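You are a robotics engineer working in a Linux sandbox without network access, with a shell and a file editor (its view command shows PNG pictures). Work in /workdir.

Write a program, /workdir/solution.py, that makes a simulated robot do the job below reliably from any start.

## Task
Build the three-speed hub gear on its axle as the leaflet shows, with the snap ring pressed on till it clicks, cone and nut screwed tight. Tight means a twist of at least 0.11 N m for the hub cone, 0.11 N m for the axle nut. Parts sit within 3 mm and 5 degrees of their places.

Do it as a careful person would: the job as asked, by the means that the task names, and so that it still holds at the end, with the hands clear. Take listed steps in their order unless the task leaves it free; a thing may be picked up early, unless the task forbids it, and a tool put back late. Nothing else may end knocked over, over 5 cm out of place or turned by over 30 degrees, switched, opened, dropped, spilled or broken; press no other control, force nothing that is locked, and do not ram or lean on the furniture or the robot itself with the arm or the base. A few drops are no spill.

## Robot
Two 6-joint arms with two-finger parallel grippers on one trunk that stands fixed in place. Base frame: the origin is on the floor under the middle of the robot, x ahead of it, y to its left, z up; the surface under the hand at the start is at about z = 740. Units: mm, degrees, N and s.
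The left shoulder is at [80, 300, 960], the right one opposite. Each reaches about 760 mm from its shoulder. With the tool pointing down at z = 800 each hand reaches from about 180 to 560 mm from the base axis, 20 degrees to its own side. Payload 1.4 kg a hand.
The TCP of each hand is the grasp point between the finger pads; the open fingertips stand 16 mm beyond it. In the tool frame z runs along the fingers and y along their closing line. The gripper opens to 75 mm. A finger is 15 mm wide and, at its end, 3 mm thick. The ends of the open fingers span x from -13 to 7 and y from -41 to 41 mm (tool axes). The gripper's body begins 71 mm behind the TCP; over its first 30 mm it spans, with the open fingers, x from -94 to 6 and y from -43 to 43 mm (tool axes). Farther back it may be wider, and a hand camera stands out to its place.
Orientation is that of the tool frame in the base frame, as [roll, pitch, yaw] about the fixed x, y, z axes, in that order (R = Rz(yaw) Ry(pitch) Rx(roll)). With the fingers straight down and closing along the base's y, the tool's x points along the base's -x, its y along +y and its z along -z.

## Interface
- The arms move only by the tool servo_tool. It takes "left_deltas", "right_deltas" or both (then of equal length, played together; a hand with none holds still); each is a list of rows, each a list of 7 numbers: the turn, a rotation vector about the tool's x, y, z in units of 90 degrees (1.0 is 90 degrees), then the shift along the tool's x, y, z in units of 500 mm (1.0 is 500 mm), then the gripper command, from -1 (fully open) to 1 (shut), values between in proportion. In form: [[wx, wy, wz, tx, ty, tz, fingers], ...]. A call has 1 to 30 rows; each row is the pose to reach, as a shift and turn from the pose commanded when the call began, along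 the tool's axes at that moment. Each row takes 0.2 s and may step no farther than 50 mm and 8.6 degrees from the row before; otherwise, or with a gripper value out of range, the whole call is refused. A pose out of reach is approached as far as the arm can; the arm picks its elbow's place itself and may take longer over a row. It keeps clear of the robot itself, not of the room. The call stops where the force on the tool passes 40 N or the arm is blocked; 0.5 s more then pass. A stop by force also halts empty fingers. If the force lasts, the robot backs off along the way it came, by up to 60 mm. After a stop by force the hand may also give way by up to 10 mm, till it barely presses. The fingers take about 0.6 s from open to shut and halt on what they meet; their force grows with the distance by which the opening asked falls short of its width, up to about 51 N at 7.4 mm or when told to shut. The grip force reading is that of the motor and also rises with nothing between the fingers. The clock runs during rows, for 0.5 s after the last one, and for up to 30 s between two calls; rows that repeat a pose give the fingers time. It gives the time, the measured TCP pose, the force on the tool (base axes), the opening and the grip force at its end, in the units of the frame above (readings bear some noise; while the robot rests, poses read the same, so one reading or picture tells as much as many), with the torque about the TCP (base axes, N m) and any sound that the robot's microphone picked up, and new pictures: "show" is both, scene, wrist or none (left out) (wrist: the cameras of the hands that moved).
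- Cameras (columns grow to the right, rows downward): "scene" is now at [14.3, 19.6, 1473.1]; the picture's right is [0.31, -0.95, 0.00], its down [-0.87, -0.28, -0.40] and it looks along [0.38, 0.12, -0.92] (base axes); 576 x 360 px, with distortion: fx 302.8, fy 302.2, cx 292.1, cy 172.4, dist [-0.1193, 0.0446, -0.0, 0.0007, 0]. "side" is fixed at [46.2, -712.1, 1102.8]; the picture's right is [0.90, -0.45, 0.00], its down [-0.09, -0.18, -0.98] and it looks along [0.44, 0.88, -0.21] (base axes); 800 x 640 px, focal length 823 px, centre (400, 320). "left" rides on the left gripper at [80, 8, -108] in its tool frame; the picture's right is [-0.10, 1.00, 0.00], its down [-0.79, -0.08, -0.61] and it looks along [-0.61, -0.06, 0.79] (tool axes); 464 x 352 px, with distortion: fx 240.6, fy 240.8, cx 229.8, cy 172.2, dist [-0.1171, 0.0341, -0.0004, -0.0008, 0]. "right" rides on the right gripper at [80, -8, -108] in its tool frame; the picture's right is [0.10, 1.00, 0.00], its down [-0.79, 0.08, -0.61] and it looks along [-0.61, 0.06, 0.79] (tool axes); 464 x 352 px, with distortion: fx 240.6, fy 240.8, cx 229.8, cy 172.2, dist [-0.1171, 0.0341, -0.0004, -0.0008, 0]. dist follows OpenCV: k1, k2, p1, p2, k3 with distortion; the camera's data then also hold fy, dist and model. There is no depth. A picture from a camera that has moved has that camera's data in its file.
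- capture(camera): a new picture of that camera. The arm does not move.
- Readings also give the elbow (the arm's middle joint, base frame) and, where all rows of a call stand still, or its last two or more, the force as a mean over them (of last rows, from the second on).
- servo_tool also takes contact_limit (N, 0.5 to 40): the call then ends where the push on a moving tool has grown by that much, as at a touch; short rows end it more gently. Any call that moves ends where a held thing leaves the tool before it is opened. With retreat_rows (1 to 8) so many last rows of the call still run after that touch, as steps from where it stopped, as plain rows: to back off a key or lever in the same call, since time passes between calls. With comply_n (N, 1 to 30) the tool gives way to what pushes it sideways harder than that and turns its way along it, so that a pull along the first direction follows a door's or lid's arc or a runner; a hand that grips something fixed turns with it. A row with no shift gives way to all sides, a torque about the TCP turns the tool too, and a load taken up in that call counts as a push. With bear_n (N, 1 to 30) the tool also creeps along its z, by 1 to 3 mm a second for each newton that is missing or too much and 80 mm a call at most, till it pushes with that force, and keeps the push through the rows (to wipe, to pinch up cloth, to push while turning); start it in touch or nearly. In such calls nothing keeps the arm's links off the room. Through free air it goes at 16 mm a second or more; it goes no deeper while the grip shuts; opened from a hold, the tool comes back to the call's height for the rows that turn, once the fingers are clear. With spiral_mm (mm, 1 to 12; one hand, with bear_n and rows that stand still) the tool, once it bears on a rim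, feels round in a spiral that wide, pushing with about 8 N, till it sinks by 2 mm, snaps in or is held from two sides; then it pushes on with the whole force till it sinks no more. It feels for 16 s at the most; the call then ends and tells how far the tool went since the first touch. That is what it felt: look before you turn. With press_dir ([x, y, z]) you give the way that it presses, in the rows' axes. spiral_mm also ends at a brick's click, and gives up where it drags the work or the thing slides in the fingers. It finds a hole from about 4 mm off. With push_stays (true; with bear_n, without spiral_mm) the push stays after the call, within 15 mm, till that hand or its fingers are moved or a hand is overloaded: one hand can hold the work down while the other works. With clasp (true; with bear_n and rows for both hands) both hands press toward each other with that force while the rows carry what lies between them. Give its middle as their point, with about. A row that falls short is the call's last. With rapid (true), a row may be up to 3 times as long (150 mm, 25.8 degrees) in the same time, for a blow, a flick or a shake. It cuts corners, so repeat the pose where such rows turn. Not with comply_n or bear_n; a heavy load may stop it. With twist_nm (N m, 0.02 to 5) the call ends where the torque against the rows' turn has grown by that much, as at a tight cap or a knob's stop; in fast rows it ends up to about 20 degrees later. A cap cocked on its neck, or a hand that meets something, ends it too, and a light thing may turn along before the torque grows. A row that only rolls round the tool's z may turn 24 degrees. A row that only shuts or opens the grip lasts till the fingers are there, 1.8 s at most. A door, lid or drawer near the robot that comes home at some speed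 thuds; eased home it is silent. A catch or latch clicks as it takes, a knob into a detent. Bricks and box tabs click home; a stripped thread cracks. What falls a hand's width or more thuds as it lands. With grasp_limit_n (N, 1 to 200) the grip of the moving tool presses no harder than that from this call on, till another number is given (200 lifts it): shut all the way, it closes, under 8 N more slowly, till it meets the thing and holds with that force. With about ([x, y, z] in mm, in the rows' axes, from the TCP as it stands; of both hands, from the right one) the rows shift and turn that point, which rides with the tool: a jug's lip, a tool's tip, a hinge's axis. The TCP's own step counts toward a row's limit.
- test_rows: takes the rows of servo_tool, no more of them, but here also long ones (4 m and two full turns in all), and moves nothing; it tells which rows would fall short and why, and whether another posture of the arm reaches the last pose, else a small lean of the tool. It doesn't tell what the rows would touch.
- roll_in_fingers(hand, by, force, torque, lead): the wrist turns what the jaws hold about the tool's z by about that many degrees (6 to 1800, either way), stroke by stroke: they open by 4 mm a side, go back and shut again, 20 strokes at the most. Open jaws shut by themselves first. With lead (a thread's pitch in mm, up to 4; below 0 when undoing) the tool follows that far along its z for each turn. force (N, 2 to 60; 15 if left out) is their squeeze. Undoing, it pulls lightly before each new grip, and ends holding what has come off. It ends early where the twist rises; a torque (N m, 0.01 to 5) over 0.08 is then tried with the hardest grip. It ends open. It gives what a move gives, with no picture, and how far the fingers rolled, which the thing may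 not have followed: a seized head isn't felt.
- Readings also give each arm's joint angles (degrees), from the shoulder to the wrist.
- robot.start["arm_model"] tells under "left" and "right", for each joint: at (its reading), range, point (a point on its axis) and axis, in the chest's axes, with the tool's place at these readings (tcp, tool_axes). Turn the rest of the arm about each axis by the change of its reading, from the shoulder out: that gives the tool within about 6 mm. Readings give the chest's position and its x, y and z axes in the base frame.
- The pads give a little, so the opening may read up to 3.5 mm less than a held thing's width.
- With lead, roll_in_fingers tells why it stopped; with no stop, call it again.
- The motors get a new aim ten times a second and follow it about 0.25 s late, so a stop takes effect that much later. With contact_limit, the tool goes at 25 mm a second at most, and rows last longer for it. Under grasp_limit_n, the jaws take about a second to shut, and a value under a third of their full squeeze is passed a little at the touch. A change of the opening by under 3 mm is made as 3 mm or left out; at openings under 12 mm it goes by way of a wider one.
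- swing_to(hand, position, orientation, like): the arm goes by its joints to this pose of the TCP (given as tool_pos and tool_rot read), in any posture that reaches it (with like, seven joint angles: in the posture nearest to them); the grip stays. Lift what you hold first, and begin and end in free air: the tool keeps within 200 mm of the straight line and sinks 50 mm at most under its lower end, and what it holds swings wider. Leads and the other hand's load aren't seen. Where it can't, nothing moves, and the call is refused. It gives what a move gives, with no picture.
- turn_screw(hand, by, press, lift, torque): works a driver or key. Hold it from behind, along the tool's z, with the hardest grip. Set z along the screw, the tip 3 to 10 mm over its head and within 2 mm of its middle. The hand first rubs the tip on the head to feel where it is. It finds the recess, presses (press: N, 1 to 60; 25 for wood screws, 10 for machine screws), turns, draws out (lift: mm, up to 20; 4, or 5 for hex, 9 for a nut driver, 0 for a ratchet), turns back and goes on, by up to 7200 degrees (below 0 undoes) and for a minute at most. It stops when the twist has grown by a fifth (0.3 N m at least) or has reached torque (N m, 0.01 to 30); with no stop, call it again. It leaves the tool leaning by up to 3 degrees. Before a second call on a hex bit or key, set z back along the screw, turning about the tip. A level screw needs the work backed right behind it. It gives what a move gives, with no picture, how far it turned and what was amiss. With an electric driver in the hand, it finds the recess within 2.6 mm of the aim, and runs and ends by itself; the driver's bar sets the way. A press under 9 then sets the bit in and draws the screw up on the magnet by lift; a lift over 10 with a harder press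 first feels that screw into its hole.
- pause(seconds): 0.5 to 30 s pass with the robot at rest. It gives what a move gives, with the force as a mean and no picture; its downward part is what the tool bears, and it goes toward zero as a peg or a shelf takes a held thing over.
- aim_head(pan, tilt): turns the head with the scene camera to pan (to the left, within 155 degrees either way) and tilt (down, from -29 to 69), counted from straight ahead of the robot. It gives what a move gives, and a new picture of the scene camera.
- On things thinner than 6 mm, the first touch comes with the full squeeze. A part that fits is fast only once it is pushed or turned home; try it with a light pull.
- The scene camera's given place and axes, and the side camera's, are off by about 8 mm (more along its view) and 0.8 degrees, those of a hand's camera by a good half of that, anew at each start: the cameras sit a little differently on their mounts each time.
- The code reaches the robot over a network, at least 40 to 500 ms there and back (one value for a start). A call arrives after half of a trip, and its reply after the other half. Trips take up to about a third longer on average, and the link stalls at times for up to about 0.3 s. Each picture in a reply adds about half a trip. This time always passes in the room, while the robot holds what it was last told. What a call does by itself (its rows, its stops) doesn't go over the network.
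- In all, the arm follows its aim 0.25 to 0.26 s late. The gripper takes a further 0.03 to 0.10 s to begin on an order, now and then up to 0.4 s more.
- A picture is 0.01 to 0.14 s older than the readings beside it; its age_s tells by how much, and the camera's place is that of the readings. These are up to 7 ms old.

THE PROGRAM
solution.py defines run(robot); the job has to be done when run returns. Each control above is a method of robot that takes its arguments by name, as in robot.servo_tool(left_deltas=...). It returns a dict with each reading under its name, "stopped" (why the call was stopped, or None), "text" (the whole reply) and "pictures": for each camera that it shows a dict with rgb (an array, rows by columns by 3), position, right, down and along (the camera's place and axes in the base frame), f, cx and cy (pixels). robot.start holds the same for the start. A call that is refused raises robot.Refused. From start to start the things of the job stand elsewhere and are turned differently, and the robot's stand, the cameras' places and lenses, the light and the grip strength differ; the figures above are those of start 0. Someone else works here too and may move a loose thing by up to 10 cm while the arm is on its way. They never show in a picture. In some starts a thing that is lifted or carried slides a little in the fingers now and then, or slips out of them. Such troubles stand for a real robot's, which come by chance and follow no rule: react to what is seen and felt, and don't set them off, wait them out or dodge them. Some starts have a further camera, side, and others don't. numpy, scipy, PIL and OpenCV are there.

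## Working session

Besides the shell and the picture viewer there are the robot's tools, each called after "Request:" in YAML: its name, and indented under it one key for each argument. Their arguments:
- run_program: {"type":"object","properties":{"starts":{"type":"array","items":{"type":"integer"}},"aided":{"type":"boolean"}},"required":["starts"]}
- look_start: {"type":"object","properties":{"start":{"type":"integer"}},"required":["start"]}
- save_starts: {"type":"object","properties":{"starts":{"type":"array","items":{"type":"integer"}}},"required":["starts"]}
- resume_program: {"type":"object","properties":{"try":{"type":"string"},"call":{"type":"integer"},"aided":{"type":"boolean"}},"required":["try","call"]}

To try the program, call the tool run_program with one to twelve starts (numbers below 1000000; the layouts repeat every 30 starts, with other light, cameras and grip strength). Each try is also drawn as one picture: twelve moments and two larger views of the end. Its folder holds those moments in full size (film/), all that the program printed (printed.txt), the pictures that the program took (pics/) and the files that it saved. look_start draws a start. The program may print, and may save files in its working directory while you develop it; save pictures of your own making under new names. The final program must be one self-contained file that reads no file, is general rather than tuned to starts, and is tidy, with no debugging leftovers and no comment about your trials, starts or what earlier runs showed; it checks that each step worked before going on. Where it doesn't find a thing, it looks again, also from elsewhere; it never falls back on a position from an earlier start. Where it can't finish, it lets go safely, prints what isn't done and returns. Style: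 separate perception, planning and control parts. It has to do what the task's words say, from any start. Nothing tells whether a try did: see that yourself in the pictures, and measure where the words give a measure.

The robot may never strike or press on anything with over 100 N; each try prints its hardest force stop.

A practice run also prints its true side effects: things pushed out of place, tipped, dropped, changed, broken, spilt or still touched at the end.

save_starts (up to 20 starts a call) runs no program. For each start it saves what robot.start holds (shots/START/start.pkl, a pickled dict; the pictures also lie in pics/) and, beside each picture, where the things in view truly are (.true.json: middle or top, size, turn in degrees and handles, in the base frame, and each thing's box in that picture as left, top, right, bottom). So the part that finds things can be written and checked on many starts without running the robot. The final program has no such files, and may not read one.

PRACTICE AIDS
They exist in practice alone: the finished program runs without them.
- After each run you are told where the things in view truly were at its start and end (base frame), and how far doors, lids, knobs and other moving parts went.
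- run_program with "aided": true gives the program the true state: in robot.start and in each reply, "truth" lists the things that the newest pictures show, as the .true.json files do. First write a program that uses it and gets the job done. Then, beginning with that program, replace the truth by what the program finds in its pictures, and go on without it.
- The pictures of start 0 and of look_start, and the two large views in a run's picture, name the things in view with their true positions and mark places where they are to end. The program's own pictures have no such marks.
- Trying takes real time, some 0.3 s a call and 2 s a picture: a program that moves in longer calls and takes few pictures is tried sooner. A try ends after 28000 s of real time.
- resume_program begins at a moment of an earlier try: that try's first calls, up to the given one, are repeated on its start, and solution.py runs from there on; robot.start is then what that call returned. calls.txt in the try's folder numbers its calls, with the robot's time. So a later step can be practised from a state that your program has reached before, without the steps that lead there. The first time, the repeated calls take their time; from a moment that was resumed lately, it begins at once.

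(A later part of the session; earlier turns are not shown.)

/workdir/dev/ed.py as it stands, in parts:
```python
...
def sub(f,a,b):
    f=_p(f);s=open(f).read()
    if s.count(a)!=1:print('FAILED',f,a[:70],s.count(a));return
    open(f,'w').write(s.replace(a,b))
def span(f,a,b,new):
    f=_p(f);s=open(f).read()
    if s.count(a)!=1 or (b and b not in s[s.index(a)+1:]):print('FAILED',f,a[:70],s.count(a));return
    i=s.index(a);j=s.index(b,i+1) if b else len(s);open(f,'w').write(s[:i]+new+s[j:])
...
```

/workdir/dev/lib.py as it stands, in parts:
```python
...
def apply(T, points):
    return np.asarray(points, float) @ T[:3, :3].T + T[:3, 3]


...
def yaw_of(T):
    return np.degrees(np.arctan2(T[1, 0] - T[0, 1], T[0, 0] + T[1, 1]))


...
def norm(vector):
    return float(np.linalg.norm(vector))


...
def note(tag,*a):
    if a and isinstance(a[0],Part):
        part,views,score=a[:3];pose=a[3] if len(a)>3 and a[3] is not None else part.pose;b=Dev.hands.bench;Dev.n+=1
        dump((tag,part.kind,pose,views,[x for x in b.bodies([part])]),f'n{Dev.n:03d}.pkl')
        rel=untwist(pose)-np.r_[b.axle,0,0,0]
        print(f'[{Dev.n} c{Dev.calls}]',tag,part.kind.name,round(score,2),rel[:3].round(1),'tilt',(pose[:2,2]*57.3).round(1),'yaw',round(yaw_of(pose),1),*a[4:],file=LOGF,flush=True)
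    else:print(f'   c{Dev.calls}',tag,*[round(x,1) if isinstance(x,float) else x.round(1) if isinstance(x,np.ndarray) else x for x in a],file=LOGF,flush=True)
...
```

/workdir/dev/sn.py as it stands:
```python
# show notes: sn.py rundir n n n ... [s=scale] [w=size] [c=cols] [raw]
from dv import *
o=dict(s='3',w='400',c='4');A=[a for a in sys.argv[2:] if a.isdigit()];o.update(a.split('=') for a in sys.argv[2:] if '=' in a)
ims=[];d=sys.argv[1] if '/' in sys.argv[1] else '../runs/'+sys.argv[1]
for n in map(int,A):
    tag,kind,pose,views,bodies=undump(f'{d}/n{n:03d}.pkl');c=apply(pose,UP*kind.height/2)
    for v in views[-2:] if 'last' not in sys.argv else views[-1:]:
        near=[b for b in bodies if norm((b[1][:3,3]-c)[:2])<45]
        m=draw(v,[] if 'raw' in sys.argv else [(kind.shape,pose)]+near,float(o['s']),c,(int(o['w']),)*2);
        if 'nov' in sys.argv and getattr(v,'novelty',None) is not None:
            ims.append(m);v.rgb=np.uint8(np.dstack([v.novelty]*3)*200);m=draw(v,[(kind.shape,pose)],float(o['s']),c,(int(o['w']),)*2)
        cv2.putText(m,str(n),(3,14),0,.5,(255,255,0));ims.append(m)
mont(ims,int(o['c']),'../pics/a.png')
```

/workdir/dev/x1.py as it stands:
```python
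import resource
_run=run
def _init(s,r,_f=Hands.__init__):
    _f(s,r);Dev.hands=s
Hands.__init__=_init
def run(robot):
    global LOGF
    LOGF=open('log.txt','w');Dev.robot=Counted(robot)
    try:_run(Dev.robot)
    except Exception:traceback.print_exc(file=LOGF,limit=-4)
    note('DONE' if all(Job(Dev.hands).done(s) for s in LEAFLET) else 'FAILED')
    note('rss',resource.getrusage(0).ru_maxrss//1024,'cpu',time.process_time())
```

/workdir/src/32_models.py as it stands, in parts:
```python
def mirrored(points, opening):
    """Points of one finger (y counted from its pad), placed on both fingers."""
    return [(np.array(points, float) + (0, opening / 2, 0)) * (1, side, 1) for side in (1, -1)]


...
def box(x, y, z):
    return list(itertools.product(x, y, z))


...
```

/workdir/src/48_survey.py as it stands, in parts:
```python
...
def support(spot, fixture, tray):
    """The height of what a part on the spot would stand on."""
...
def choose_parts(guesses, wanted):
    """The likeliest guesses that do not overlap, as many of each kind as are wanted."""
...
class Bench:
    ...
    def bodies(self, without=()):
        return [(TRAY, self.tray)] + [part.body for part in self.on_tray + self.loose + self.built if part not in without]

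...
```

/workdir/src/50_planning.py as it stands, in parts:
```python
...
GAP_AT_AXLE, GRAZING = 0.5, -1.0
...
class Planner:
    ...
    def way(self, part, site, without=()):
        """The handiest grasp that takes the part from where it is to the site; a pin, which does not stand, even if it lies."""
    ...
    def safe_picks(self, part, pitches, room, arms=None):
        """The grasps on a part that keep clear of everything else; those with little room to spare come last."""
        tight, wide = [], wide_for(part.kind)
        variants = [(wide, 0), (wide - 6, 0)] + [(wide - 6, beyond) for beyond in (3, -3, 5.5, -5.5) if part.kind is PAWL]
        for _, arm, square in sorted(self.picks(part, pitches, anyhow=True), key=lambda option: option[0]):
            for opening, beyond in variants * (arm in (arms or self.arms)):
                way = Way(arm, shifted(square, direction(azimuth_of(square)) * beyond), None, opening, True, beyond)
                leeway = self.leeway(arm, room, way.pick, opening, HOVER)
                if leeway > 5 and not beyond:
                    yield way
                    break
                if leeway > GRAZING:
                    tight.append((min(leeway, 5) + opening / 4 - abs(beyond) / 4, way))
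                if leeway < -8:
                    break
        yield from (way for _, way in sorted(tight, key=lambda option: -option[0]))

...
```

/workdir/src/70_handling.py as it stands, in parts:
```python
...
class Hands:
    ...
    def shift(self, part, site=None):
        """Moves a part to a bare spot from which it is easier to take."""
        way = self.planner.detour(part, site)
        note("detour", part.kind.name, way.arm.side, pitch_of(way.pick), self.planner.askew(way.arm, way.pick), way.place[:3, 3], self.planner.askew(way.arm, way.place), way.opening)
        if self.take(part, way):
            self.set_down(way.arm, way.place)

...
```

View /workdir/pics/a.png

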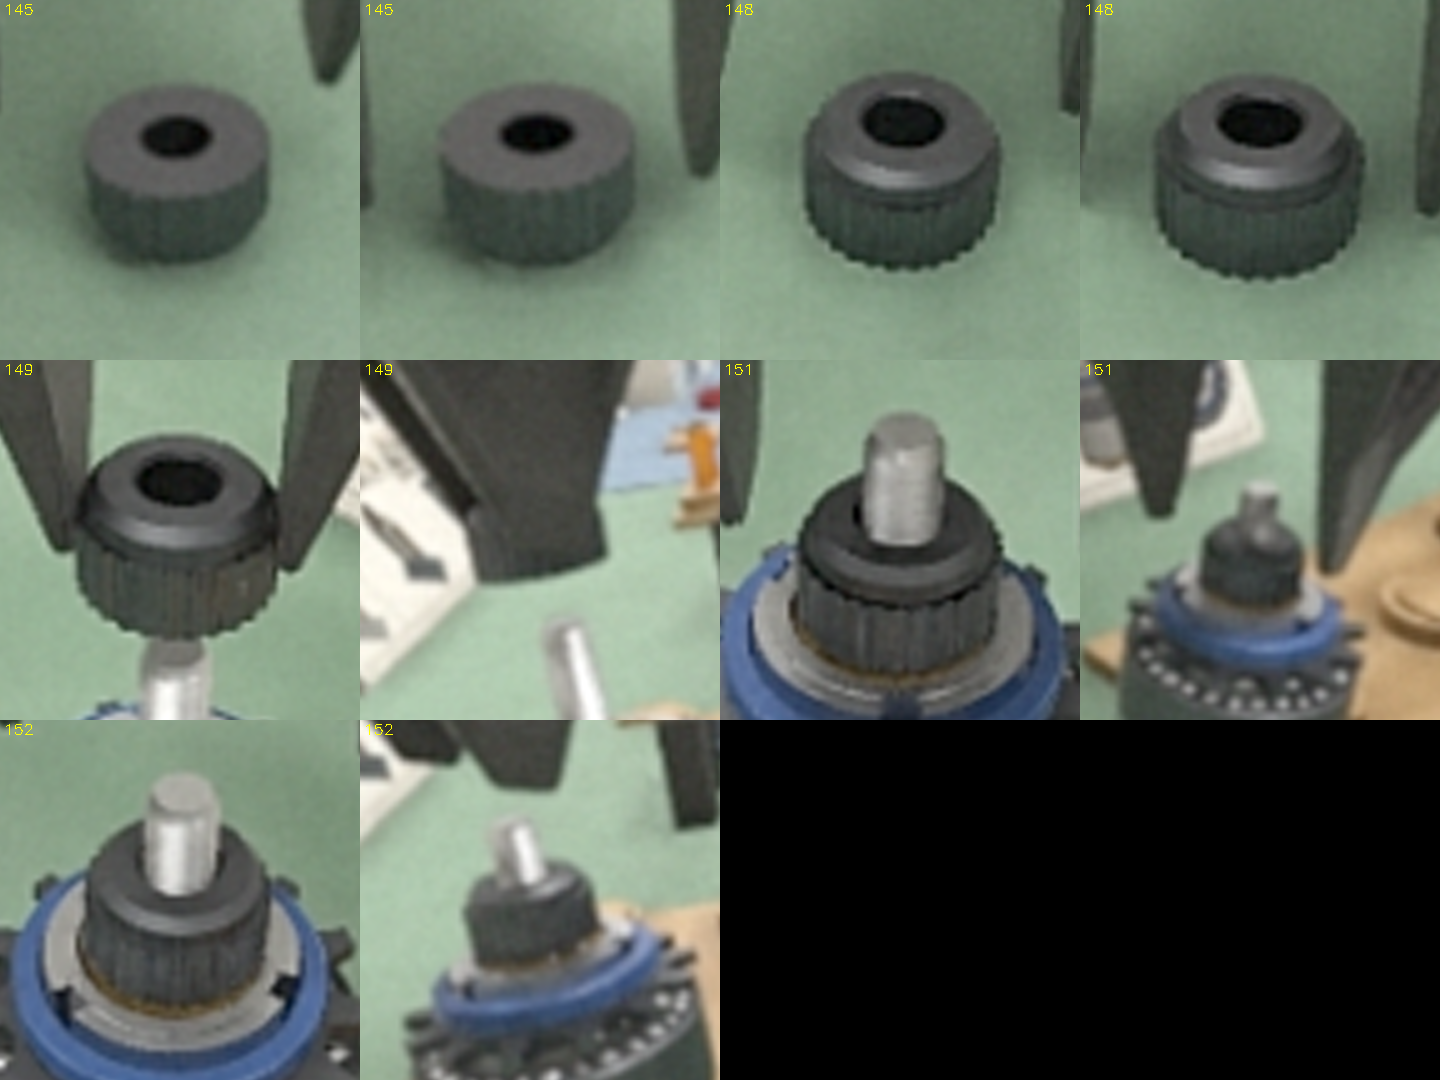

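```bash
cd /workdir/dev; rm -f ../pics/a.png; OMP_NUM_THREADS=1 python sn.py 060_start86 87 88 89 90 s=5 w=360 c=4; cat ../src/49_gauging.py
```

```text
# ---------------------------------------------------------------------------
# Perception: gauging parts at the axle with both hands' cameras
# ---------------------------------------------------------------------------

def in_fingers(hold, kind):
    """Covariance of a held part's pose: it may slide and swing between the pads, but hardly across them."""
    narrow = kind.radius < 8
    return spread((0.7, 0.2 if narrow else 0.6, 0.7), (0.5, 2, 0.5) if narrow else 2, hold, apply(inv(hold), FINGERTIP[0]))


def joined(bodies, origin, spacing=1.5):
    """One shape, in the frame origin, of upright bodies."""
    return functools.reduce(lambda shape, body: shape.join(body[0], inv(origin) @ body[1]), bodies, Shape(spacing))


def likeliest(shape, poses, views, others, penalties=0.0):
    """The one of the poses at which the shape's edges best suit the views."""
    full = 0.4 * len(shape.edges(np.array([200, 0, 0]))[0])
    merit = [sum(merits(view, shape, pose, np.zeros((1, 2)), others, full)[0] for view in views) for pose in poses]
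    return poses[np.argmax(np.subtract(merit, penalties))]


class Gauge:
    """What a view by the working hand and one by the watching hand show of the stack on the axle."""

    def __init__(self, bench, views, focus, free=()):
        """The free parts of the stack are measured anew; the hands' errors are taken about the focus."""
        self.bench, self.views, self.hand, self.free, self.load = bench, views, views[0].own, free, None
        self.errors = {hand.body: Freedom(frame(focus), spread(2, 0.35)) for hand in (views[0].own, views[0].other)}
        self.fingers = Rider(*views[1].blockers[1], self.errors[self.hand.body], screens=False)
        axle, *stack = bench.built
        self.groups = collections.defaultdict(list)
        for part in stack:
            rest = next((one for one in stack if not {one, *one.carriers} & set(free)), None)
            self.groups[next((one for one in (part, *part.carriers) if one in free), rest)].append(part)
        play = Freedom(axle.pose, spread((0.4, 0.4, 0.01), 0.01))
        self.riders = {axle: Rider(joined([axle.body], axle.pose), axle.pose)}
        for part, members in self.groups.items():
            freedoms = self.riders[part.carrier].freedoms if part.carrier in free else (play,)
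            if part in free:
                freedoms += (Freedom(part.pose, spread(0.25, (1.2, 1.2, 1)) if part.carrier in free else spread(0.5, (0.7, 0.7, 4))),)
            self.riders[part] = Rider(joined([one.body for one in members], part.pose, 1.0 if part in free else 1.5), part.pose, *freedoms)

    @property
    def tool(self):
        return self.errors[self.hand.body].motion @ self.hand.body.tool(self.hand.posture)

    def others(self, *parts):
        return [(rider.shape, rider.pose) for part, rider in self.riders.items() if part not in parts]

    def register(self, load=None, hold=None):
        """Finds the hands' errors from the stack and the working fingers alone."""
        cover = [] if load is None else [Rider(Shape().solid(np.concatenate(load.kind.shape.hulls)), self.tool @ hold)]
        stack = joined([part.body for part in self.bench.built], self.bench.fixture, 2)
        for view in self.views:
            shift = match(view.update(), stack, self.bench.fixture, 7, [(one.shape, one.pose) for one in cover], 1, 0.001)[0]
            error = self.errors[view.own.body]
            error.x[:3] = -view.pose[:3, :2] @ shift * norm(self.bench.axle + 80 * UP - view.pose[:3, 3]) / view.focal[0]
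        cover = [Rider(one.shape, self.tool @ hold) for one in cover]
        adjust(self.views, self.errors, [*self.riders.values(), self.fingers, *cover], (3, 3, 2, 2))

    def find_held(self, kind, hold, known):
        """Seeks a part that may have slid or swung between the pads, which is less likely once its hold is known."""
        (own, watcher), at, others = self.views, self.tool @ hold, self.others()
        pinch, closing = apply(self.tool, FINGERTIP.mean(0)), self.tool[:3, 1]
        sight_line = unit(apply(at, UP * kind.height / 2) - own.pose[:3, 3])
        across, slides = np.cross(sight_line, closing), np.arange(-10, 11) * 0.6
        poses, penalties = [], []
        wide = kind.radius > 20
        for swing in np.outer((-1, 1), (3, 6, 10, 14, 18, 23, 28, 34, 41, 50) if wide else (7, 15, 25, 38, 55, 75)).ravel().tolist() + [0]:
            pose = turned(at, closing * swing, pinch)
            shifts = own.project(pinch + np.outer(slides, across)) - own.project(pinch)
            slide = slides[np.argmax(merits(own, kind.shape, pose, shifts, others) - (slides / 16) ** 2)]
            for depth in slides[::1 if abs(swing) < 8 else 2 if abs(swing) < 20 else 3]:
                poses.append(shifted(pose, slide * across + depth * sight_line))
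                moved = slide ** 2 + depth ** 2
                penalties.append(moved / 16 ** 2 + known * min(0.15, moved / 30) + (0.04 if wide else 0.11) * min(30, abs(swing)) ** 0.3)
        gains = (watcher.novelty - 0.5) * ~silhouette(watcher, watcher.blockers[1:])
        gains *= (norm(pinch - watcher.pose[:3, 3]) / watcher.focal[0]) ** 2 / (kind.radius * kind.height + 30)
        covers = [gains[silhouette(watcher, [(kind.shape, pose)])].sum() for pose in poses]
        return inv(self.tool) @ likeliest(kind.shape, poses, self.views, others, np.subtract(penalties, covers))

    def add_held(self, part, hold):
        error = self.errors[self.hand.body]
        start = inv(error.motion) @ self.tool @ hold
        self.groups[part] = [part]
        self.riders[part] = Rider(part.kind.shape, start, error, Freedom(start, in_fingers(hold, part.kind)))

    def find_turn(self, carrier, span):
        """Finds how far a free part has spun on the axle, by what it carries or else by its marks."""
        pose, riders = self.riders[carrier].pose, self.bench.riders(carrier)
        others = self.others(carrier, *riders)
        if len(riders) * carrier.kind.period >= 180:
            turns = np.arange(-span, span + 1, 2.5)
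            found = likeliest(joined([part.body for part in riders], carrier.pose, 1.0), [pose @ upright((0, 0, 0), turn) for turn in turns],
                              self.views, [*others, (carrier.kind.shape, pose)], 0.001 * np.abs(turns))
        else:
            found = by_marks(carrier.kind, pose, self.views, others, span)
        freedom = self.riders[carrier].freedoms[-1]
        for rider in self.riders.values():
            if freedom in rider.freedoms:
                rider.start = turned(rider.start, UP * wrap(yaw_of(found) - yaw_of(pose)), freedom.pose[:3, 3])

    def measure(self, load, hold, known):
        """Fits everything to the views; where they agree, the parts take their measured poses."""
        self.load = load
        self.register(load, hold)
        if load is not None:
            self.add_held(load, self.find_held(load.kind, hold, known))
        if self.free and self.free[0].kind.marks:
            self.find_turn(self.free[0], 10 if known else 50)
        adjust(self.views, self.errors, [*self.riders.values(), self.fingers], (3, 2, 2))
        newest = load or self.free[-1]
        good = all(rider.score > (0.35 if part is newest else 0.22) or rider.samples < 15 for part, rider in self.riders.items())
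        if good:
            self.accept()
        return good

    def accept(self):
        for part, members in self.groups.items():
            pose = self.riders[part].pose
            if part.kind.marks and part in (*self.free, self.load) and not self.bench.riders(part):
                pose = by_marks(part.kind, pose, self.views, self.others(part), 8)
            motion = pose @ inv(part.pose)
            for one in members:
                one.pose = motion @ one.pose


class Approach:
    """Follows a part at rest through the views of a hand that closes in on it; the hand may be off by some millimetres."""

    def __init__(self, bench, part, view):
        self.bench, self.part, self.level = bench, part, part.pose[2, 3]
        self.views, self.trays, self.may_lean = [], [], bench.may_lean(part)
        self.add(view)

    def add(self, view):
        """Takes in a view. Over the tray, the earlier views are moved so that they see the tray where this one does."""
        for earlier in self.views:
            earlier.slack = 0.8
        view.attention = np.float32(view.clear)
        if self.part.home is not None:
            shape, guess = self.bench.tray_shape(1.5), (self.trays or [self.bench.tray])[-1]
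            tray = max((sight(view, shape, guess, doubt) for doubt in (3, 8)[:1 if self.trays else 2]), key=lambda found: found.score).pose
            for earlier in self.views:
                earlier.pose, earlier.slack = tray @ inv(guess) @ earlier.pose, 0.8
            self.trays.append(tray)
        view.slack = 0.05
        self.views.append(view)

    def guesses(self):
        """Poses to start from, how far off they may be, and the bodies that may hide the part."""
        part, kind, others = self.part, self.part.kind, self.bench.bodies([self.part])[self.may_lean:]
        if self.trays:
            rest = [(one.kind.shape, self.trays[-1] @ one.home) for one in self.bench.on_tray if one is not part]
            return [self.trays[-1] @ part.home], (1, 1, 0.7), [(TRAY, self.trays[-1]), *rest]
        if len(self.views) > 2:
            return [part.pose], (2, 2, 1.5), others
        turns = np.arange(0, 180, 12) if part.lying else np.arange(0, kind.period if kind.period and not kind.marks else 1, 7 if kind.flat else 12)
        if self.may_lean:
            tilts, levels = [0 * UP] + [14 * direction(azimuth) for azimuth in range(0, 360, 45)], self.bench.levels_under(part)
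            poses = [frame(part.pose[:3, 3], rot(tilt) @ rot(UP * (yaw_of(part.pose) + turn))) for turn in turns for tilt in tilts]
            return [seek_resting(kind.shape, [raised(pose, level - pose[2, 3]) for pose in poses], self.views, 12, others)
                    for level in np.arange(min(levels), max(levels) + 4, 4)], (10, 10, 5), others
        pose = seek_resting(kind.shape, [turned(part.pose, UP * turn, part.middle) for turn in turns], self.views, 10, others)
        return [pose] + [turned(pose, UP * 180, apply(pose, UP * kind.height / 2))] * (part.lying and kind is PAWL), (10, 10, 1.5), others

    def keyed(self, pose, others):
        """The pose turned as the part's marks or lugs show."""
        kind = self.part.kind
        if kind is SPROCKET and not self.trays:
            lugs = yaw_of(by_marks(kind, pose, self.views[:2], others, marks=LUGS))
            return min((pose @ upright((0, 0, 0), teeth * kind.period) for teeth in range(13)), key=lambda one: abs(wrap(yaw_of(one) - lugs, 120)))
        return by_marks(kind, pose, self.views[:2], others) if kind.marks else pose

    def locate(self, view):
        """Fits the part to the views so far; gives the score."""
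        self.add(view)
        part, (starts, doubt, others), tilt, fits = self.part, self.guesses(), 8 if self.may_lean else 0.4, []
        for start in starts:
            expected = start if self.trays or self.may_lean else raised(start, self.level - start[2, 3])
            fits.append(fit(part.kind.shape, expected, spread(doubt, (tilt, tilt, 8), start), self.views, others, start=start))
        found = max(fits, key=lambda found: found.score)
        if found.score > 0.4:
            part.pose = self.keyed(found.pose, others)
        note("locate", part, self.views, found.score, found.pose, np.array([one.score for one in fits]))
        return found.score
```

View /workdir/pics/a.png

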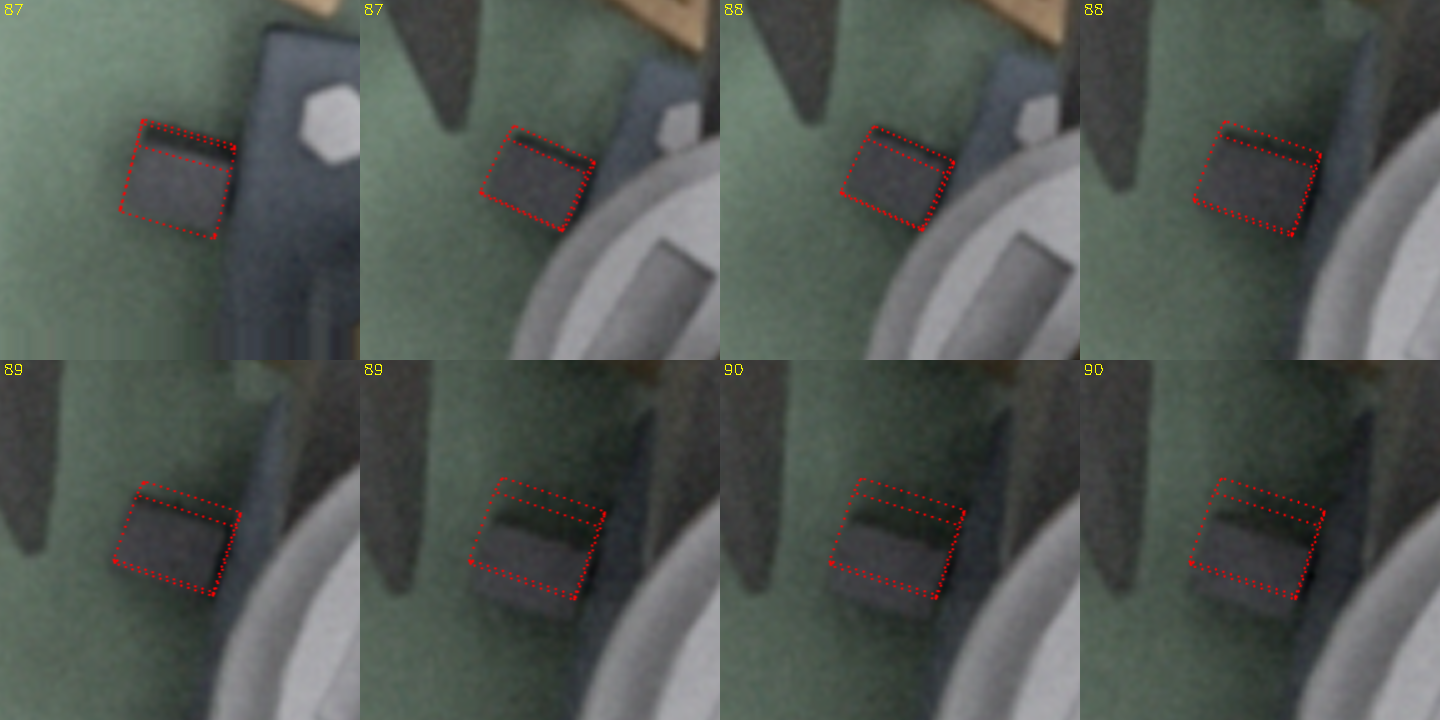

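View /workdir/runs/060_start32/film.png

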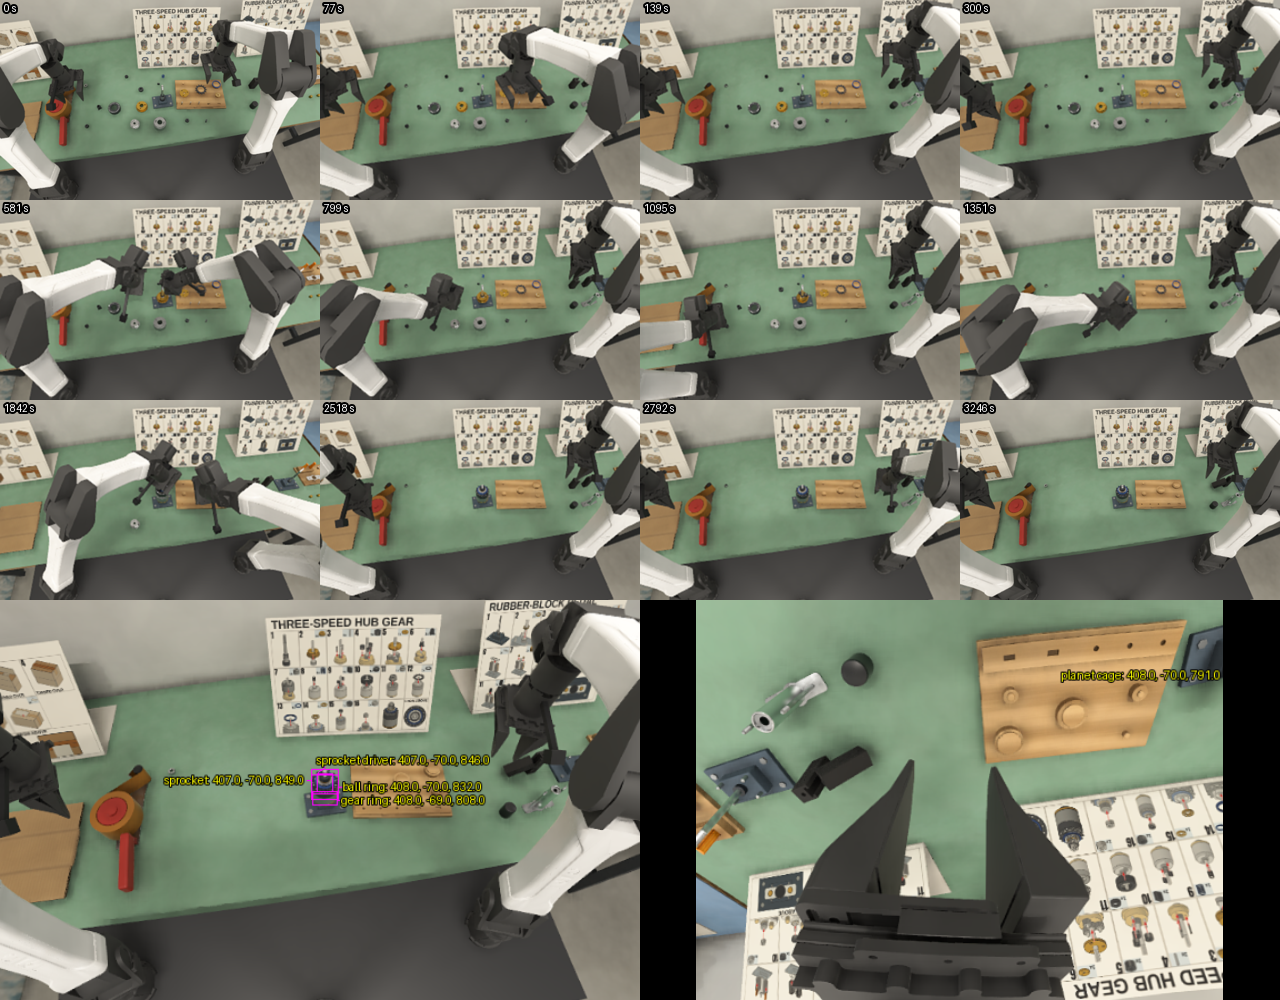

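```bash
cd /workdir; cat src/48_survey.py
```

```text
class Part:
    """A part on the bench. While it is at its place on the tray, home is its pose there; it is doubted once it was missed."""

    def __init__(self, kind, pose, home=None):
        self.kind, self.pose, self.home = kind, pose, home
        self.carrier = self.site = None
        self.doubted = self.secured = False

    @property
    def middle(self):
        return apply(self.pose, UP * self.kind.height / 2)

    @property
    def body(self):
        return self.kind.shape, self.pose

    @property
    def carriers(self):
        return [] if self.carrier is None else [self.carrier, *self.carrier.carriers]

    @property
    def seated(self):
        step = self.site.step
        return abs(self.pose[2, 3] - TABLE - step.height + step.drop) < 1.6 and tilt_of(self.pose) < 4.5

    @property
    def lying(self):
        return bool(tilt_of(self.pose) > 45)


def laid(kind, spot, azimuth):
    """The pose of a part that lies on a spot with its top toward the azimuth."""
    return upright(spot, azimuth + 90) @ frame(UP * LYING[kind], rot((90, 0, 0))) @ frame(-UP * kind.height / 2)


def settled(kind, pose):
    """The pose in which a part comes to rest that is let go on the bench."""
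    spot = np.r_[apply(pose, UP * kind.height / 2)[:2], TABLE]
    return upright(spot, yaw_of(pose)) if tilt_of(pose) < 45 else laid(kind, spot, heading(pose[:3, 2]))


def resting_poses(kind, spot):
    """The ways in which a part may rest on a spot."""
    poses = [upright(spot, yaw) for yaw in np.arange(0, kind.period if kind.period and not kind.marks else 1, 7 if kind.flat else 22.5)]
    return poses + [laid(kind, spot, azimuth) for azimuth in np.arange(0, 180, 22.5) if kind in LYING]


def colour_match(colour, contrast):
    """How well (0 to 1) the mean tints of a patch suit a colour."""
    red, blue, light = contrast
    margins = {BRASS: [-0.22 - blue], BLUE: [blue - red - 0.2],
               DARK: [-0.3 - light, 0.24 - blue + red, blue + 0.2], SILVER: [light + 0.45, 0.24 - blue + red, blue + 0.15]}
    return float(np.clip(0.65 + 4 * min(margins[colour]), 0.1, 1))


class Backdrop:
    """A view in which the bench, the bare tray and the fixture's base count as background."""

    def __init__(self, view, fixture, tray, known):
        self.view = view
        self.foreign = np.clip(2.2 * stands_out(view.contrast) - 0.8, 0, 1)
        self.free = view.clear & ~silhouette(view, [*known, (FIXTURE_FITTINGS, fixture), (TRAY_FITTINGS, tray)], 3)
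        for base, scale in ((TRAY, tray), (0.25, 0.5, 1.1)), ((FIXTURE_BASE, fixture), (0.3, 0.3, 1.4)):
            cover = silhouette(view, [base], 1) & self.free
            if cover.sum() > 100:
                usual = np.median(view.contrast[cover], axis=0)
                unlike = np.clip(2 * np.linalg.norm((view.contrast - usual) / scale, axis=2) - 1, 0, 1)
                self.foreign = np.where(cover, np.minimum(unlike, self.foreign), self.foreign)
                self.free &= ~cover | (cv2.erode(np.uint8(cover), np.ones((5, 5))) > 0) | (view.contrast[..., 2] < -0.8)

    def shows(self, point, free=None):
        pixel = self.view.project(point)[0]
        return (self.view.inside(pixel, 8) and sample(np.uint8(self.free if free is None else free) * 255, pixel + ngon(4, 6)[None]).mean() > 110
                and not PEDESTAL.hides(point[None], self.view.pose[:3, 3], 5)[0])

    def likeness(self, kind, pose):
        """How well (0 to 1) a part explains the patch that it covers."""
        left, top = np.maximum(self.view.project(pose[:3, 3])[0].astype(int) - 110, 0)
        window = np.s_[top:top + 220, left:left + 220]
        inside = np.float32(silhouette(self.view, [(kind.shape, pose)])[window])
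        near = (cv2.dilate(inside, np.ones((7, 7))) > 0) & self.free[window]
        if (inside * near).sum() < max(4, 0.5 * inside.sum()):
            return 0.0
        seen, expected = self.foreign[window][near], cv2.GaussianBlur(inside, (0, 0), 0.7)[near]
        missing = np.maximum(expected - seen, 0).sum() * (0.25 if kind.colour == SILVER else 1)
        shared = np.minimum(seen, expected)
        overlap = shared.sum() / (seen.sum() + missing + 1e-6)
        tint = shared ** 3 @ self.view.contrast[window][near] / ((shared ** 3).sum() + 1e-6)
        return overlap ** 2 * colour_match(kind.colour, tint)

    def patches(self):
        """The small foreign patches: their middle pixels, their widths as angles, and their tints."""
        for pixels in blobs((self.foreign > 0.6) & self.free, 7):
            ground = self.view.on_level(pixels, TABLE)
            ahead = ground.mean(0) - self.view.pose[:3, 3]
            depth, width = np.ptp(ground @ rot(UP * heading(ahead)), axis=0)[:2]
            if width < 90 and depth < 150 and norm(ahead) < 640:
                yield pixels.mean(0), width / norm(ahead), self.view.contrast[pixels[:, 1], pixels[:, 0]].mean(0)


def support(spot, fixture, tray):
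    """The height of what a part on the spot would stand on."""
    for shape, pose, height in (TRAY, tray, 20), (TRAY, tray, 16), (TRAY, tray, 10), (FIXTURE_BASE, fixture, 7.25):
        point = np.r_[apply(inv(pose), spot)[:2], height - 0.5]
        if shape.hides(point[None], point + 100 * UP + 1e-3, 0)[0]:
            return TABLE + height
    return TABLE


def spots(kind, patches, fixture, tray):
    """Where patches of a kind's size and colour lie on the bench."""
    seeds = []
    for view, (pixel, angle, tint) in patches:
        level = support(view.on_level(pixel, TABLE + 9 + kind.shows_at)[0], fixture, tray)
        spot = view.on_level(pixel, level + kind.shows_at)[0]
        distance = norm(spot - view.pose[:3, 3])
        if -5 - 0.3 * kind.radius < angle * distance / 2 - kind.radius < 6 and colour_match(kind.colour, tint) > 0.25:
            seeds.append([*spot[:2], level, 1 / distance])
    seeds = np.reshape(seeds, (-1, 4))
    while len(seeds):
        close = np.linalg.norm(seeds[:, None, :2] - seeds[:, :2], axis=2) < 9 + 0.4 * kind.radius
        members = close[np.argmax(close @ seeds[:, 3])]
        yield np.median(seeds[members, :3], axis=0)
        seeds = seeds[~members]


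def identify(kind, spot, backdrops):
    """How well a part of the kind, resting near the spot, suits the nearest views, and that part."""
    backdrops = sorted(backdrops, key=lambda one: norm(one.view.pose[:3, 3] - spot))
    near = list(itertools.islice((one for one in backdrops if one.shows(spot + kind.shows_at * UP)), 4))
    if not near:
        return 0.0, None
    poses = resting_poses(kind, spot)
    spans = [(6 + 0.2 * kind.radius) * one.view.focal[0] / norm(one.view.pose[:3, 3] - spot) for one in near]
    shifts = [[match(one.view, kind.shape, pose, span, step=1) for one, span in zip(near, spans)] for pose in poses]
    best = np.argmax([sum(merit for _, merit in one) for one in shifts])
    scores, places = [], []
    for one, (shift, _) in zip(near, shifts[best]):
        one.view.slack, start = 0.01, slid(one.view, poses[best], shift)
        found = fit(kind.shape, start, spread((2, 2, 0.1), (0.1, 0.1, 8), start), [one.view], reaches=(2, 2))
        scores.append(one.likeness(kind, found.pose) * found.score)
        places.append(found.pose[:3, 3])
    pose = frame(np.average(places, 0, np.square(scores) + 1e-9), poses[best][:3, :3])
    return sum(sorted(scores)[-3:]) / (min(3, len(scores)) + 0.3), Part(kind, pose)


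def scour(kind, backdrops, tray, known):
    """The part on the tray whose edges show best, with its score: for those that take on the wood's colour."""
    best, steps, others = (0.0, None), np.arange(-13.1, 14, 1.75), [(TRAY, tray), *known]
    offsets, pedestals = np.array(list(itertools.product(steps, steps, [0]))), cKDTree([pose[:2, 3] for one, pose in ON_TRAY if one.flat])
    for middle in itertools.product(range(-62, 80, 28), range(-112, 113, 28)):
        cells = offsets + (*middle, 16 if middle[0] < -48 else 10)
        from_edges = np.min([82 - np.abs(cells[:, 0]), 120 - np.abs(cells[:, 1]), np.abs(np.abs(cells[:, 0] + 62) - 14)], axis=0)
        free = (from_edges > 7 * (kind is PIN)) & (pedestals.query(cells[:, :2])[0] > 8 + kind.radius / 2)
        cells = apply(tray, cells)
        spot = cells.mean(0)
        backdrops = sorted(backdrops, key=lambda one: norm(one.view.pose[:3, 3] - spot))
        near = list(itertools.islice((one.view for one in backdrops if one.shows(spot, one.view.clear)), 4))
        for pose in resting_poses(kind, spot)[kind is PIN:] * (len(near) > 1):
            full = 0.3 * len(kind.shape.edges(np.array([200, 0, 200]))[0])
            merit = free * sum(merits(view, kind.shape, pose, view.project(cells) - view.project(spot), others, full) for view in near)
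            best = max(best, (merit.max() / (len(near) + 0.5) * (0.5 if kind is PIN else 0.8), Part(kind, shifted(pose, cells[merit.argmax()] - spot))), key=lambda one: one[0])
    return best


def within_reach(point):
    return min(norm(point[:2] - (60, side)) for side in (300, -300)) < 720 and abs(point[1]) < 680


def find_parts(views, kinds, fixture, tray, known):
    """Guesses at where parts of the kinds are, each with its score."""
    backdrops = [Backdrop(view, fixture, tray, known) for view in views]
    patches = [(one.view, patch) for one in backdrops for patch in one.patches()]
    guesses = [identify(kind, spot, backdrops) for kind in kinds for spot in spots(kind, patches, fixture, tray) if within_reach(spot)]
    guesses += [scour(kind, backdrops, tray, known) for kind in kinds if kind in (PIN, RACE)]
    return [(score * np.interp(norm((part.pose - fixture)[:2, 3]), (460, 560), (1, 0.3)), part) for score, part in guesses if part]


def choose_parts(guesses, wanted):
    """The likeliest guesses that do not overlap, as many of each kind as are wanted."""
    chosen = []
    for score, part in sorted(guesses, key=lambda guess: -guess[0]):
        if (score > 0.08 and sum(other.kind is part.kind for other in chosen) < wanted[part.kind] and
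                all(norm((part.middle - other.middle)[:2]) > 0.7 * (part.kind.radius + other.kind.radius) for other in chosen)):
            note("stock", part.kind.name, score, part.middle, part.lying, yaw_of(part.pose))
            chosen.append(part)
    return chosen


def find_clutter(views, known):
    """Points on the outside of whatever else stands on the bench, and the cells that lie well within the bare bench."""
    foreign = [(stands_out(view.contrast) > 0.5) & ~silhouette(view, known, 5) for view in views]
    votes, seen = Grid.votes(views, foreign, TABLE)
    bench = cv2.morphologyEx(np.uint8(seen - votes > 0.7 * seen + 0.4), cv2.MORPH_OPEN, np.ones((7, 7)))
    standing = cv2.fillConvexPoly(np.zeros_like(bench), cv2.convexHull(cv2.findNonZero(bench)), 1)
    standing = cv2.erode(standing, np.ones((7, 7)), borderValue=0) & np.uint8(votes > 0.9)
    points = []
    for z in np.arange(TABLE + 4, TABLE + 260, 10):
        votes, seen = Grid.votes(views, foreign, z) if z < TABLE + 160 else (votes, seen)
        above = cv2.morphologyEx(standing & np.uint8(seen - votes < 0.6 + 0.1 * seen), cv2.MORPH_OPEN, np.ones((2, 2)))
        outside = (standing > cv2.erode(above, np.ones((3, 3)))) & (z > TABLE + 4)
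        points.append(np.c_[Grid.CELLS[outside], np.full(outside.sum(), z)])
        standing = above
    return np.concatenate(points), Grid.CELLS[::7, ::7][cv2.erode(bench, np.ones((21, 21)))[::7, ::7] > 0]


class Bench:
    """What is known of the things on the bench."""

    def __init__(self, calibration):
        self.calibration = calibration
        self.fixture, self.tray = calibration.places[FIXTURE], calibration.places[TRAY]
        self.on_tray = [Part(kind, self.tray @ pose, pose) for kind, pose in ON_TRAY]
        self.loose, self.built = [], [Part(AXLE, self.fixture)]
        self.clutter, self.bare, self.sought_in_vain = np.zeros((0, 3)), np.zeros((0, 2)), []

    @property
    def axle(self):
        return self.fixture[:3, 3]

    def bodies(self, without=()):
        return [(TRAY, self.tray)] + [part.body for part in self.on_tray + self.loose + self.built if part not in without]

    def riders(self, carrier):
        """The parts that turn with a part on the axle."""
        return [part for part in self.built if carrier in part.carriers]

    def move(self, part, pose):
        motion = pose @ inv(part.pose)
        for one in part, *self.riders(part):
            one.pose = motion @ one.pose

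    def sites(self, step):
        """The places of a step that are still empty."""
        sites = [Site(step, carrier, offset) for carrier in self.built if carrier.kind is step.carrier for offset in step.offsets]
        return [site for site in sites if all(norm((part.pose - site.seat())[:2, 3]) > 8 for part in self.built if part.kind is step.kind)]

    def build_in(self, part):
        site = part.site
        part.carrier = site.carrier if site.step.eccentric or site.step.period else None
        self.built.append(part)

    def true_up(self):
        """Sets the parts that sit in holes or slots exactly into them, so that errors do not add up."""
        for part in self.built[1:]:
            if part.site.step.eccentric:
                part.pose = part.site.seat(yaw_of(part.pose))

    @property
    def missing(self):
        """The parts of which it is not known where they are."""
        return PARTS_LIST - collections.Counter(part.kind for part in self.on_tray + self.loose + self.built if not part.doubted)

    def tray_shape(self, spacing):
        return loaded_tray([(part.kind, part.home) for part in self.on_tray], spacing)

    def follow_tray(self, views):
        """Finds the tray anew, should it have been moved."""
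        tray = find_tray(views, self.tray_shape(2.5))
        if norm(untwist(inv(self.tray) @ tray) * (1, 1, 1, 0, 0, 2)) > 6:
            self.tray = tray
            for part in self.on_tray:
                part.doubted = False
        for part in self.on_tray:
            part.pose = self.tray @ part.home

    def levels_under(self, part):
        """The heights of what lies under a part and close beside it."""
        offsets = np.r_[ngon(part.kind.radius + 4, 8), [(0, 0)]]
        return {support(part.middle + (*offset, 0), self.fixture, self.tray) for offset in offsets}

    def may_lean(self, part):
        return part.kind.flat and part.home is None and len(self.levels_under(part)) > 1

    def lose(self, part, pose):
        """Takes a guess at where a part has come down that slipped from the fingers at about this pose."""
        if part.site and norm((pose - part.site.seat())[:2, 3]) < 8:
            part.pose = part.site.seat(yaw_of(part.pose))
            return self.build_in(part)
        if part.site or norm((pose - part.pose)[:2, 3]) > 20:
            part.pose = settled(part.kind, pose)
        part.doubted = True
        self.loose.append(part)

    def misses(self, part):
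        """How often such a part was sought there in vain."""
        return sum(kind is part.kind and norm((middle - part.middle)[:2]) < 10 for kind, middle in self.sought_in_vain)

    def take_stock(self, views):
        """Finds the missing parts, and the clutter. A part that was missed once or twice may yet be where it was."""
        wanted, missed = self.missing, [part for part in self.on_tray + self.loose if part.doubted]
        self.on_tray, self.loose = ([part for part in parts if not part.doubted] for parts in (self.on_tray, self.loose))
        self.sought_in_vain += [(part.kind, part.middle) for part in missed]
        found = find_parts(views, wanted, self.fixture, self.tray, [part.body for part in self.on_tray + self.loose + self.built[1:]])
        guesses = [(score * 0.6 ** self.misses(part), part) for score, part in found]
        guesses += [(0.09, Part(part.kind, part.pose)) for part in missed if self.misses(part) < 3]
        for part in choose_parts(guesses, wanted):
            home = next((one.home for one in missed if one.kind is part.kind and norm((one.middle - part.middle)[:2]) < 10), None)
            if home is None or part.lying or self.misses(part) > 1:
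                self.loose.append(part)
            else:
                self.on_tray.append(Part(part.kind, self.tray @ home, home))
        self.find_clutter(views)

    def find_clutter(self, views):
        self.clutter, self.bare = find_clutter(views, self.bodies())
```

```bash
cd /workdir; cat dev/t21.py dev/sim.py; cat src/32_models.py; sed -n 1,125p src/30_shapes.py | grep -n "def \|class \|\"\"\""
```

```text
from sim import *
def move(b,part,w):
    part.pose=settled(part.kind,w.place@hold_of(part,w.pick))
    if part in b.on_tray:b.on_tray.remove(part);b.loose.append(part)
for n in map(int,sys.argv[1:]):
    h=world(n);b=h.bench;pl=h.planner;o=[];t=time.time();nm=lambda p:p.kind.name.split()[-1]
    near=[f'{nm(p)}:{norm((p.middle-b.axle)[:2]):.0f}' for p in b.loose if norm((p.middle-b.axle)[:2])<70]
    for k in range(4):
        part=pl.endangered()
        if not part:break
        o.append("e:"+nm(part));move(b,part,pl.detour(part))
    for step in LEAFLET[:11]:
        tries=0
        while b.sites(step):
            site=b.sites(step)[0];parts=[p for p in b.on_tray+b.loose if p.kind is step.kind]
            if not parts:parts=[Part(step.kind,np.eye(4))];b.loose+=parts;put(b,parts[0],site);continue
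            part,way=next(((p,w) for p in parts if not p.lying for w in[pl.way(p,site)] if w),(parts[0],None))
            if way is None:
                try:
                    tries+=1
                    if tries>4:raise Setback()
                    w=pl.detour(part,site);o.append(f'd:{nm(part)}');move(b,part,w);continue
                except Setback:o.append(f'FAIL:{nm(part)}{(part.middle)[:2].round()}')
            put(b,part,site)
    print(n,b.axle[:2].round(),near,o,round(time.time()-t),flush=True)
from dv import *
FX=pickle.load(open('fixtures.pkl','rb'));KIND={k.name:k for k in PARTS_LIST}
def world(n):
    st=pickle.load(open(f'../shots/{n}/start.pkl','rb'));rob=type('R',(),dict(start=st))
    h=Hands(rob);Dev.hands=h;T=truth(n);x,y,yaw=FX[n]
    pins=sorted([np.array(t['centre']) for t in T if t['name']=='pinion pin'],key=lambda p:norm(p-[t['centre'] for t in T if t['name']=='cage plate'][0]))
    pl=[t for t in T if t['name']=='cage plate'][0];tr=upright((*pl['centre'][:2],TABLE),pl['yaw']+50)@frame((5,-80.2,0))
    cal=type('C',(),dict(places={FIXTURE:upright((x-1.5,y-1.5,TABLE),yaw),TRAY:tr}));b=h.bench=Bench(cal);h.planner=Planner(b,h.arms)
    for t in T:
        k=KIND.get(t['name'])
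        if k and k not in(PIN,PLATE,SPROCKET):
            c=t['centre'];b.loose.append(Part(k,laid(k,(*c[:2],TABLE),t['yaw']) if t['tilt']>45 else upright((*c[:2],t['foot_top_z'][0]),t['yaw'])))
    G=Grid.CELLS[::7,::7].reshape(-1,2);b.bare=G[(G[:,0]>270)&(G[:,0]<690)&(G[:,1]>-280)&(G[:,1]<340)]
    return h
def put(b,part,site):
    (b.on_tray if part in b.on_tray else b.loose).remove(part);part.pose=site.seat();part.site=site;part.carrier=site.carrier if site.step.eccentric or site.step.period else None;b.built.append(part)
def mirrored(points, opening):
    """Points of one finger (y counted from its pad), placed on both fingers."""
    return [(np.array(points, float) + (0, opening / 2, 0)) * (1, side, 1) for side in (1, -1)]


def finger_outline(opening):
    """The edges of the fingers that the hand's own camera sees."""
    shape = Shape(2)
    for chain in ([(4.87, 0, 16.45), (4.87, 3.34, 16.45), (5.57, 7.77, -11.25), (5.51, 23.16, -48)],
                  [(5.58, 3.36, -50), (4.87, 0, 16.45), (-5.98, 0, 14.33), (-20.68, 0.5, 0),
                   (-40.42, 1.86, -22), (-56.06, 2.78, -40)]):
        for points in mirrored(chain, opening):
            for start, end in zip(points, points[1:]):
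                shape.line(start, end)
    return shape


def box(x, y, z):
    return list(itertools.product(x, y, z))


@functools.lru_cache(maxsize=None)
def hand_shape(opening, with_camera=True):
    """The gripper's bodies in the tool frame."""
    sections = [[(front, inner, z), (front, outer, z), (back, rear, z), (back, inner, z)] for z, front, back, inner, outer, rear in
                ((16.9, 5.24, -5.37, 0, 3.34, 2.72), (-11.25, 5.53, -30.8, 1.3, 7.77, 8.38), (-48, 5.54, -66.1, 3.3, 23.2, 22.4))]
    shape = Outline(2)
    for corners in (sections[0] + sections[1], sections[1] + sections[2], box((-92, 6), (3, 24), (-70, -48))):
        for finger in mirrored(corners, opening):
            shape.solid(finger)
    for tip, middle, root in zip(*(mirrored(section, opening) for section in sections)):
        for start, end in (*zip(tip, np.roll(tip, 1, 0)), *zip(tip, middle), *zip(middle, (middle + root) / 2)):
            shape.line(start, end)
    shape.solid(box((-94, 6), (-45, 45), (-130, -56)))
    if with_camera:
        shape.solid(apply(frame((80, 0, -108), rot((0, -37.7, 0))), box((-22, 22), (-30, 30), (-27, 1))))
        shape.solid(box((-25, 90), (-25, 25), (-140, -115))).solid(box((-78, 12), (-35, 35), (-205, -130)))
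    return shape


FINGERTIP = np.array([(5.24, 0, 16.9), (-5.37, 0, 16.9)])
PEDESTAL = Shape().solid(box((-160, 162), (-418, 418), (845, 895)))
FIXTURE = (Shape(2.5).prism(rectangle(64, 96), 0, 7.25).prism(rectangle(39.5, 39.5), 7.25, 28.2)
           .cylinder(12.76, 28.2, 40.8).cylinder(8.6, 40.8, 59).cylinder(8.57, 59, 69.6, rims=(False, True))
           .cylinder(4.67, 69.6, 145, rims=(False, False)).circle(3.66, 146.7))
FIXTURE_BASE = Shape().solid(box((-32, 32), (-48, 48), (0, 7.25))).solid(box((-19.7, 19.7), (-19.7, 19.7), (7, 28.2)))
FIXTURE_FITTINGS = Shape().cylinder(12, 28, 70).cylinder(4.7, 70, 147)
for bolt in rectangle(40.1, 74.3):
    FIXTURE.circle(4.9, 11.45, bolt)
    FIXTURE_FITTINGS.cylinder(4.9, 7.25, 11.45, bolt)


5:class Shape:
6:    """Upright cylinders and convex solids, with sample points on the edges that a camera can see."""
8:    def __init__(self, spacing=1.5):
15:    def _samples(self, length, least):
18:    def _edge(self, points, tangents):
23:    def line(self, start, end):
28:    def circle(self, radius, z, centre=(0, 0)):
32:    def outline(self, corners, z):
37:    def cylinder(self, radius, low, high, centre=(0, 0), rims=(True, True), flanks=True):
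44:    def solid(self, corners):
45:        """A convex body that hides things but has no edges of its own."""
50:    def prism(self, corners, low, high):
56:    def join(self, other, pose):
57:        """Adds another shape that stands upright at the pose."""
65:    def edges(self, eye):
66:        """Points and tangents of all edges, with the cylinders' flanks as seen from eye."""
77:    def hides(self, points, eye, grow):
78:        """Which of the points the shape, grown by so much, hides from eye."""
96:    def hulls(self):
97:        """The corners of each convex body."""
103:    def cloud(self):
104:        """Points all over the surface."""
117:class Outline(Shape):
118:    """A shape of which only the edges against the background count."""
120:    def edges(self, eye):
```

```bash
cd /workdir/dev; cat > /tmp/e.py <<'E'
from ed import *
sub('50_planning.py','''                if leeway > GRAZING:
                    tight''','''                if leeway > GRAZING and not self.bench.holds_up(apply(way.pick, np.concatenate(mirrored(FINGER_END, opening)))):
                    tight''')
sub('32_models.py','''PEDESTAL =''','''FINGER_END = box((-5.37, 5.24), (0, 3.3), (16.9,))
PEDESTAL =''')
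sub('48_survey.py','''    def may_lean(self''','''    def holds_up(self, points):
        """Whether the tray or the fixture keeps any of the points from getting down to its place."""
        return any(support(point, self.fixture, self.tray) > point[2] + 0.5 for point in points)

    def may_lean(self''')
sub('48_survey.py','''        for part in choose_parts(guesses, wanted):
''','''        for score, part in choose_parts(guesses, wanted):
            if score > 0.2:
                self.clutter = self.clutter[np.linalg.norm((self.clutter - part.middle)[:, :2], axis=1) > part.kind.radius + 20]
''')
sub('48_survey.py','''        self.find_clutter(views)

    def find_clutter(self, views):
        self.clutter, self.bare = find_clutter(views, self.bodies())
''','''        self.find_clutter(views)

    def find_clutter(self, views):
        """Adds what else the views show on the bench to the clutter."""
        clutter, self.bare = find_clutter(views, self.bodies())
        self.clutter = np.unique(np.r_[self.clutter, clutter], axis=0)
''')
span('48_survey.py','def choose_parts','def find_clutter','''def choose_parts(guesses, wanted):
    """The likeliest guesses that do not overlap, as many of each kind as are wanted."""
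    chosen = []
    for score, part in sorted(guesses, key=lambda guess: -guess[0]):
        if (score > 0.08 and sum(other.kind is part.kind for other in chosen) < wanted[part.kind] and
                all(norm((part.middle - other.middle)[:2]) > 0.7 * (part.kind.radius + other.kind.radius) for other in chosen)):
            note("stock", part.kind.name, score, part.middle, part.lying, yaw_of(part.pose))
            chosen.append(part)
            yield score, part


''')
sub('70_handling.py','''        if way is None:
            return self.shift(part, site)
''','''        if way is None:
            return self.shift(part, site)
''')
E
cat ed.py; PYTHONPATH=. python /tmp/e.py; cd ..; ./build.py x1.py; cd dev; OMP_NUM_THREADS=1 python t21.py 26 25 8 19 21 28 0
```

```text
import os
def _p(f):return '/workdir/'+(f if '/' in f else 'src/'+f)
def sub(f,a,b):
    f=_p(f);s=open(f).read()
    if s.count(a)!=1:print('FAILED',f,a[:70],s.count(a));return
    open(f,'w').write(s.replace(a,b))
def span(f,a,b,new):
    f=_p(f);s=open(f).read()
    if s.count(a)!=1 or (b and b not in s[s.index(a)+1:]):print('FAILED',f,a[:70],s.count(a));return
    i=s.index(a);j=s.index(b,i+1) if b else len(s);open(f,'w').write(s[:i]+new+s[j:])
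def add(f,t):open(_p(f),'a').write(t)
26 [ 458. -121.] ['pawl:46'] ['e:pawl', 'd:pawl'] 8
25 [458.  79.] [] ['d:pawl'] 5
8 [ 454. -340.] [] ['d:pawl', 'd:pawl'] 5
19 [459. -71.] ['pinion:50'] ['d:pinion', 'd:pawl', 'd:pawl'] 15
21 [457. 181.] ['pinion:48', 'clutch:46'] ['d:pinion', 'd:clutch', 'd:pawl'] 17
28 [408.  31.] ['spring:30'] ['e:spring', 'd:pawl'] 15
0 [458.  80.] ['pinion:61'] ['d:pinion', 'd:pawl', 'd:pawl', 'd:pawl', 'd:pawl', 'FAIL:pawl[480. 276.]'] 22
```

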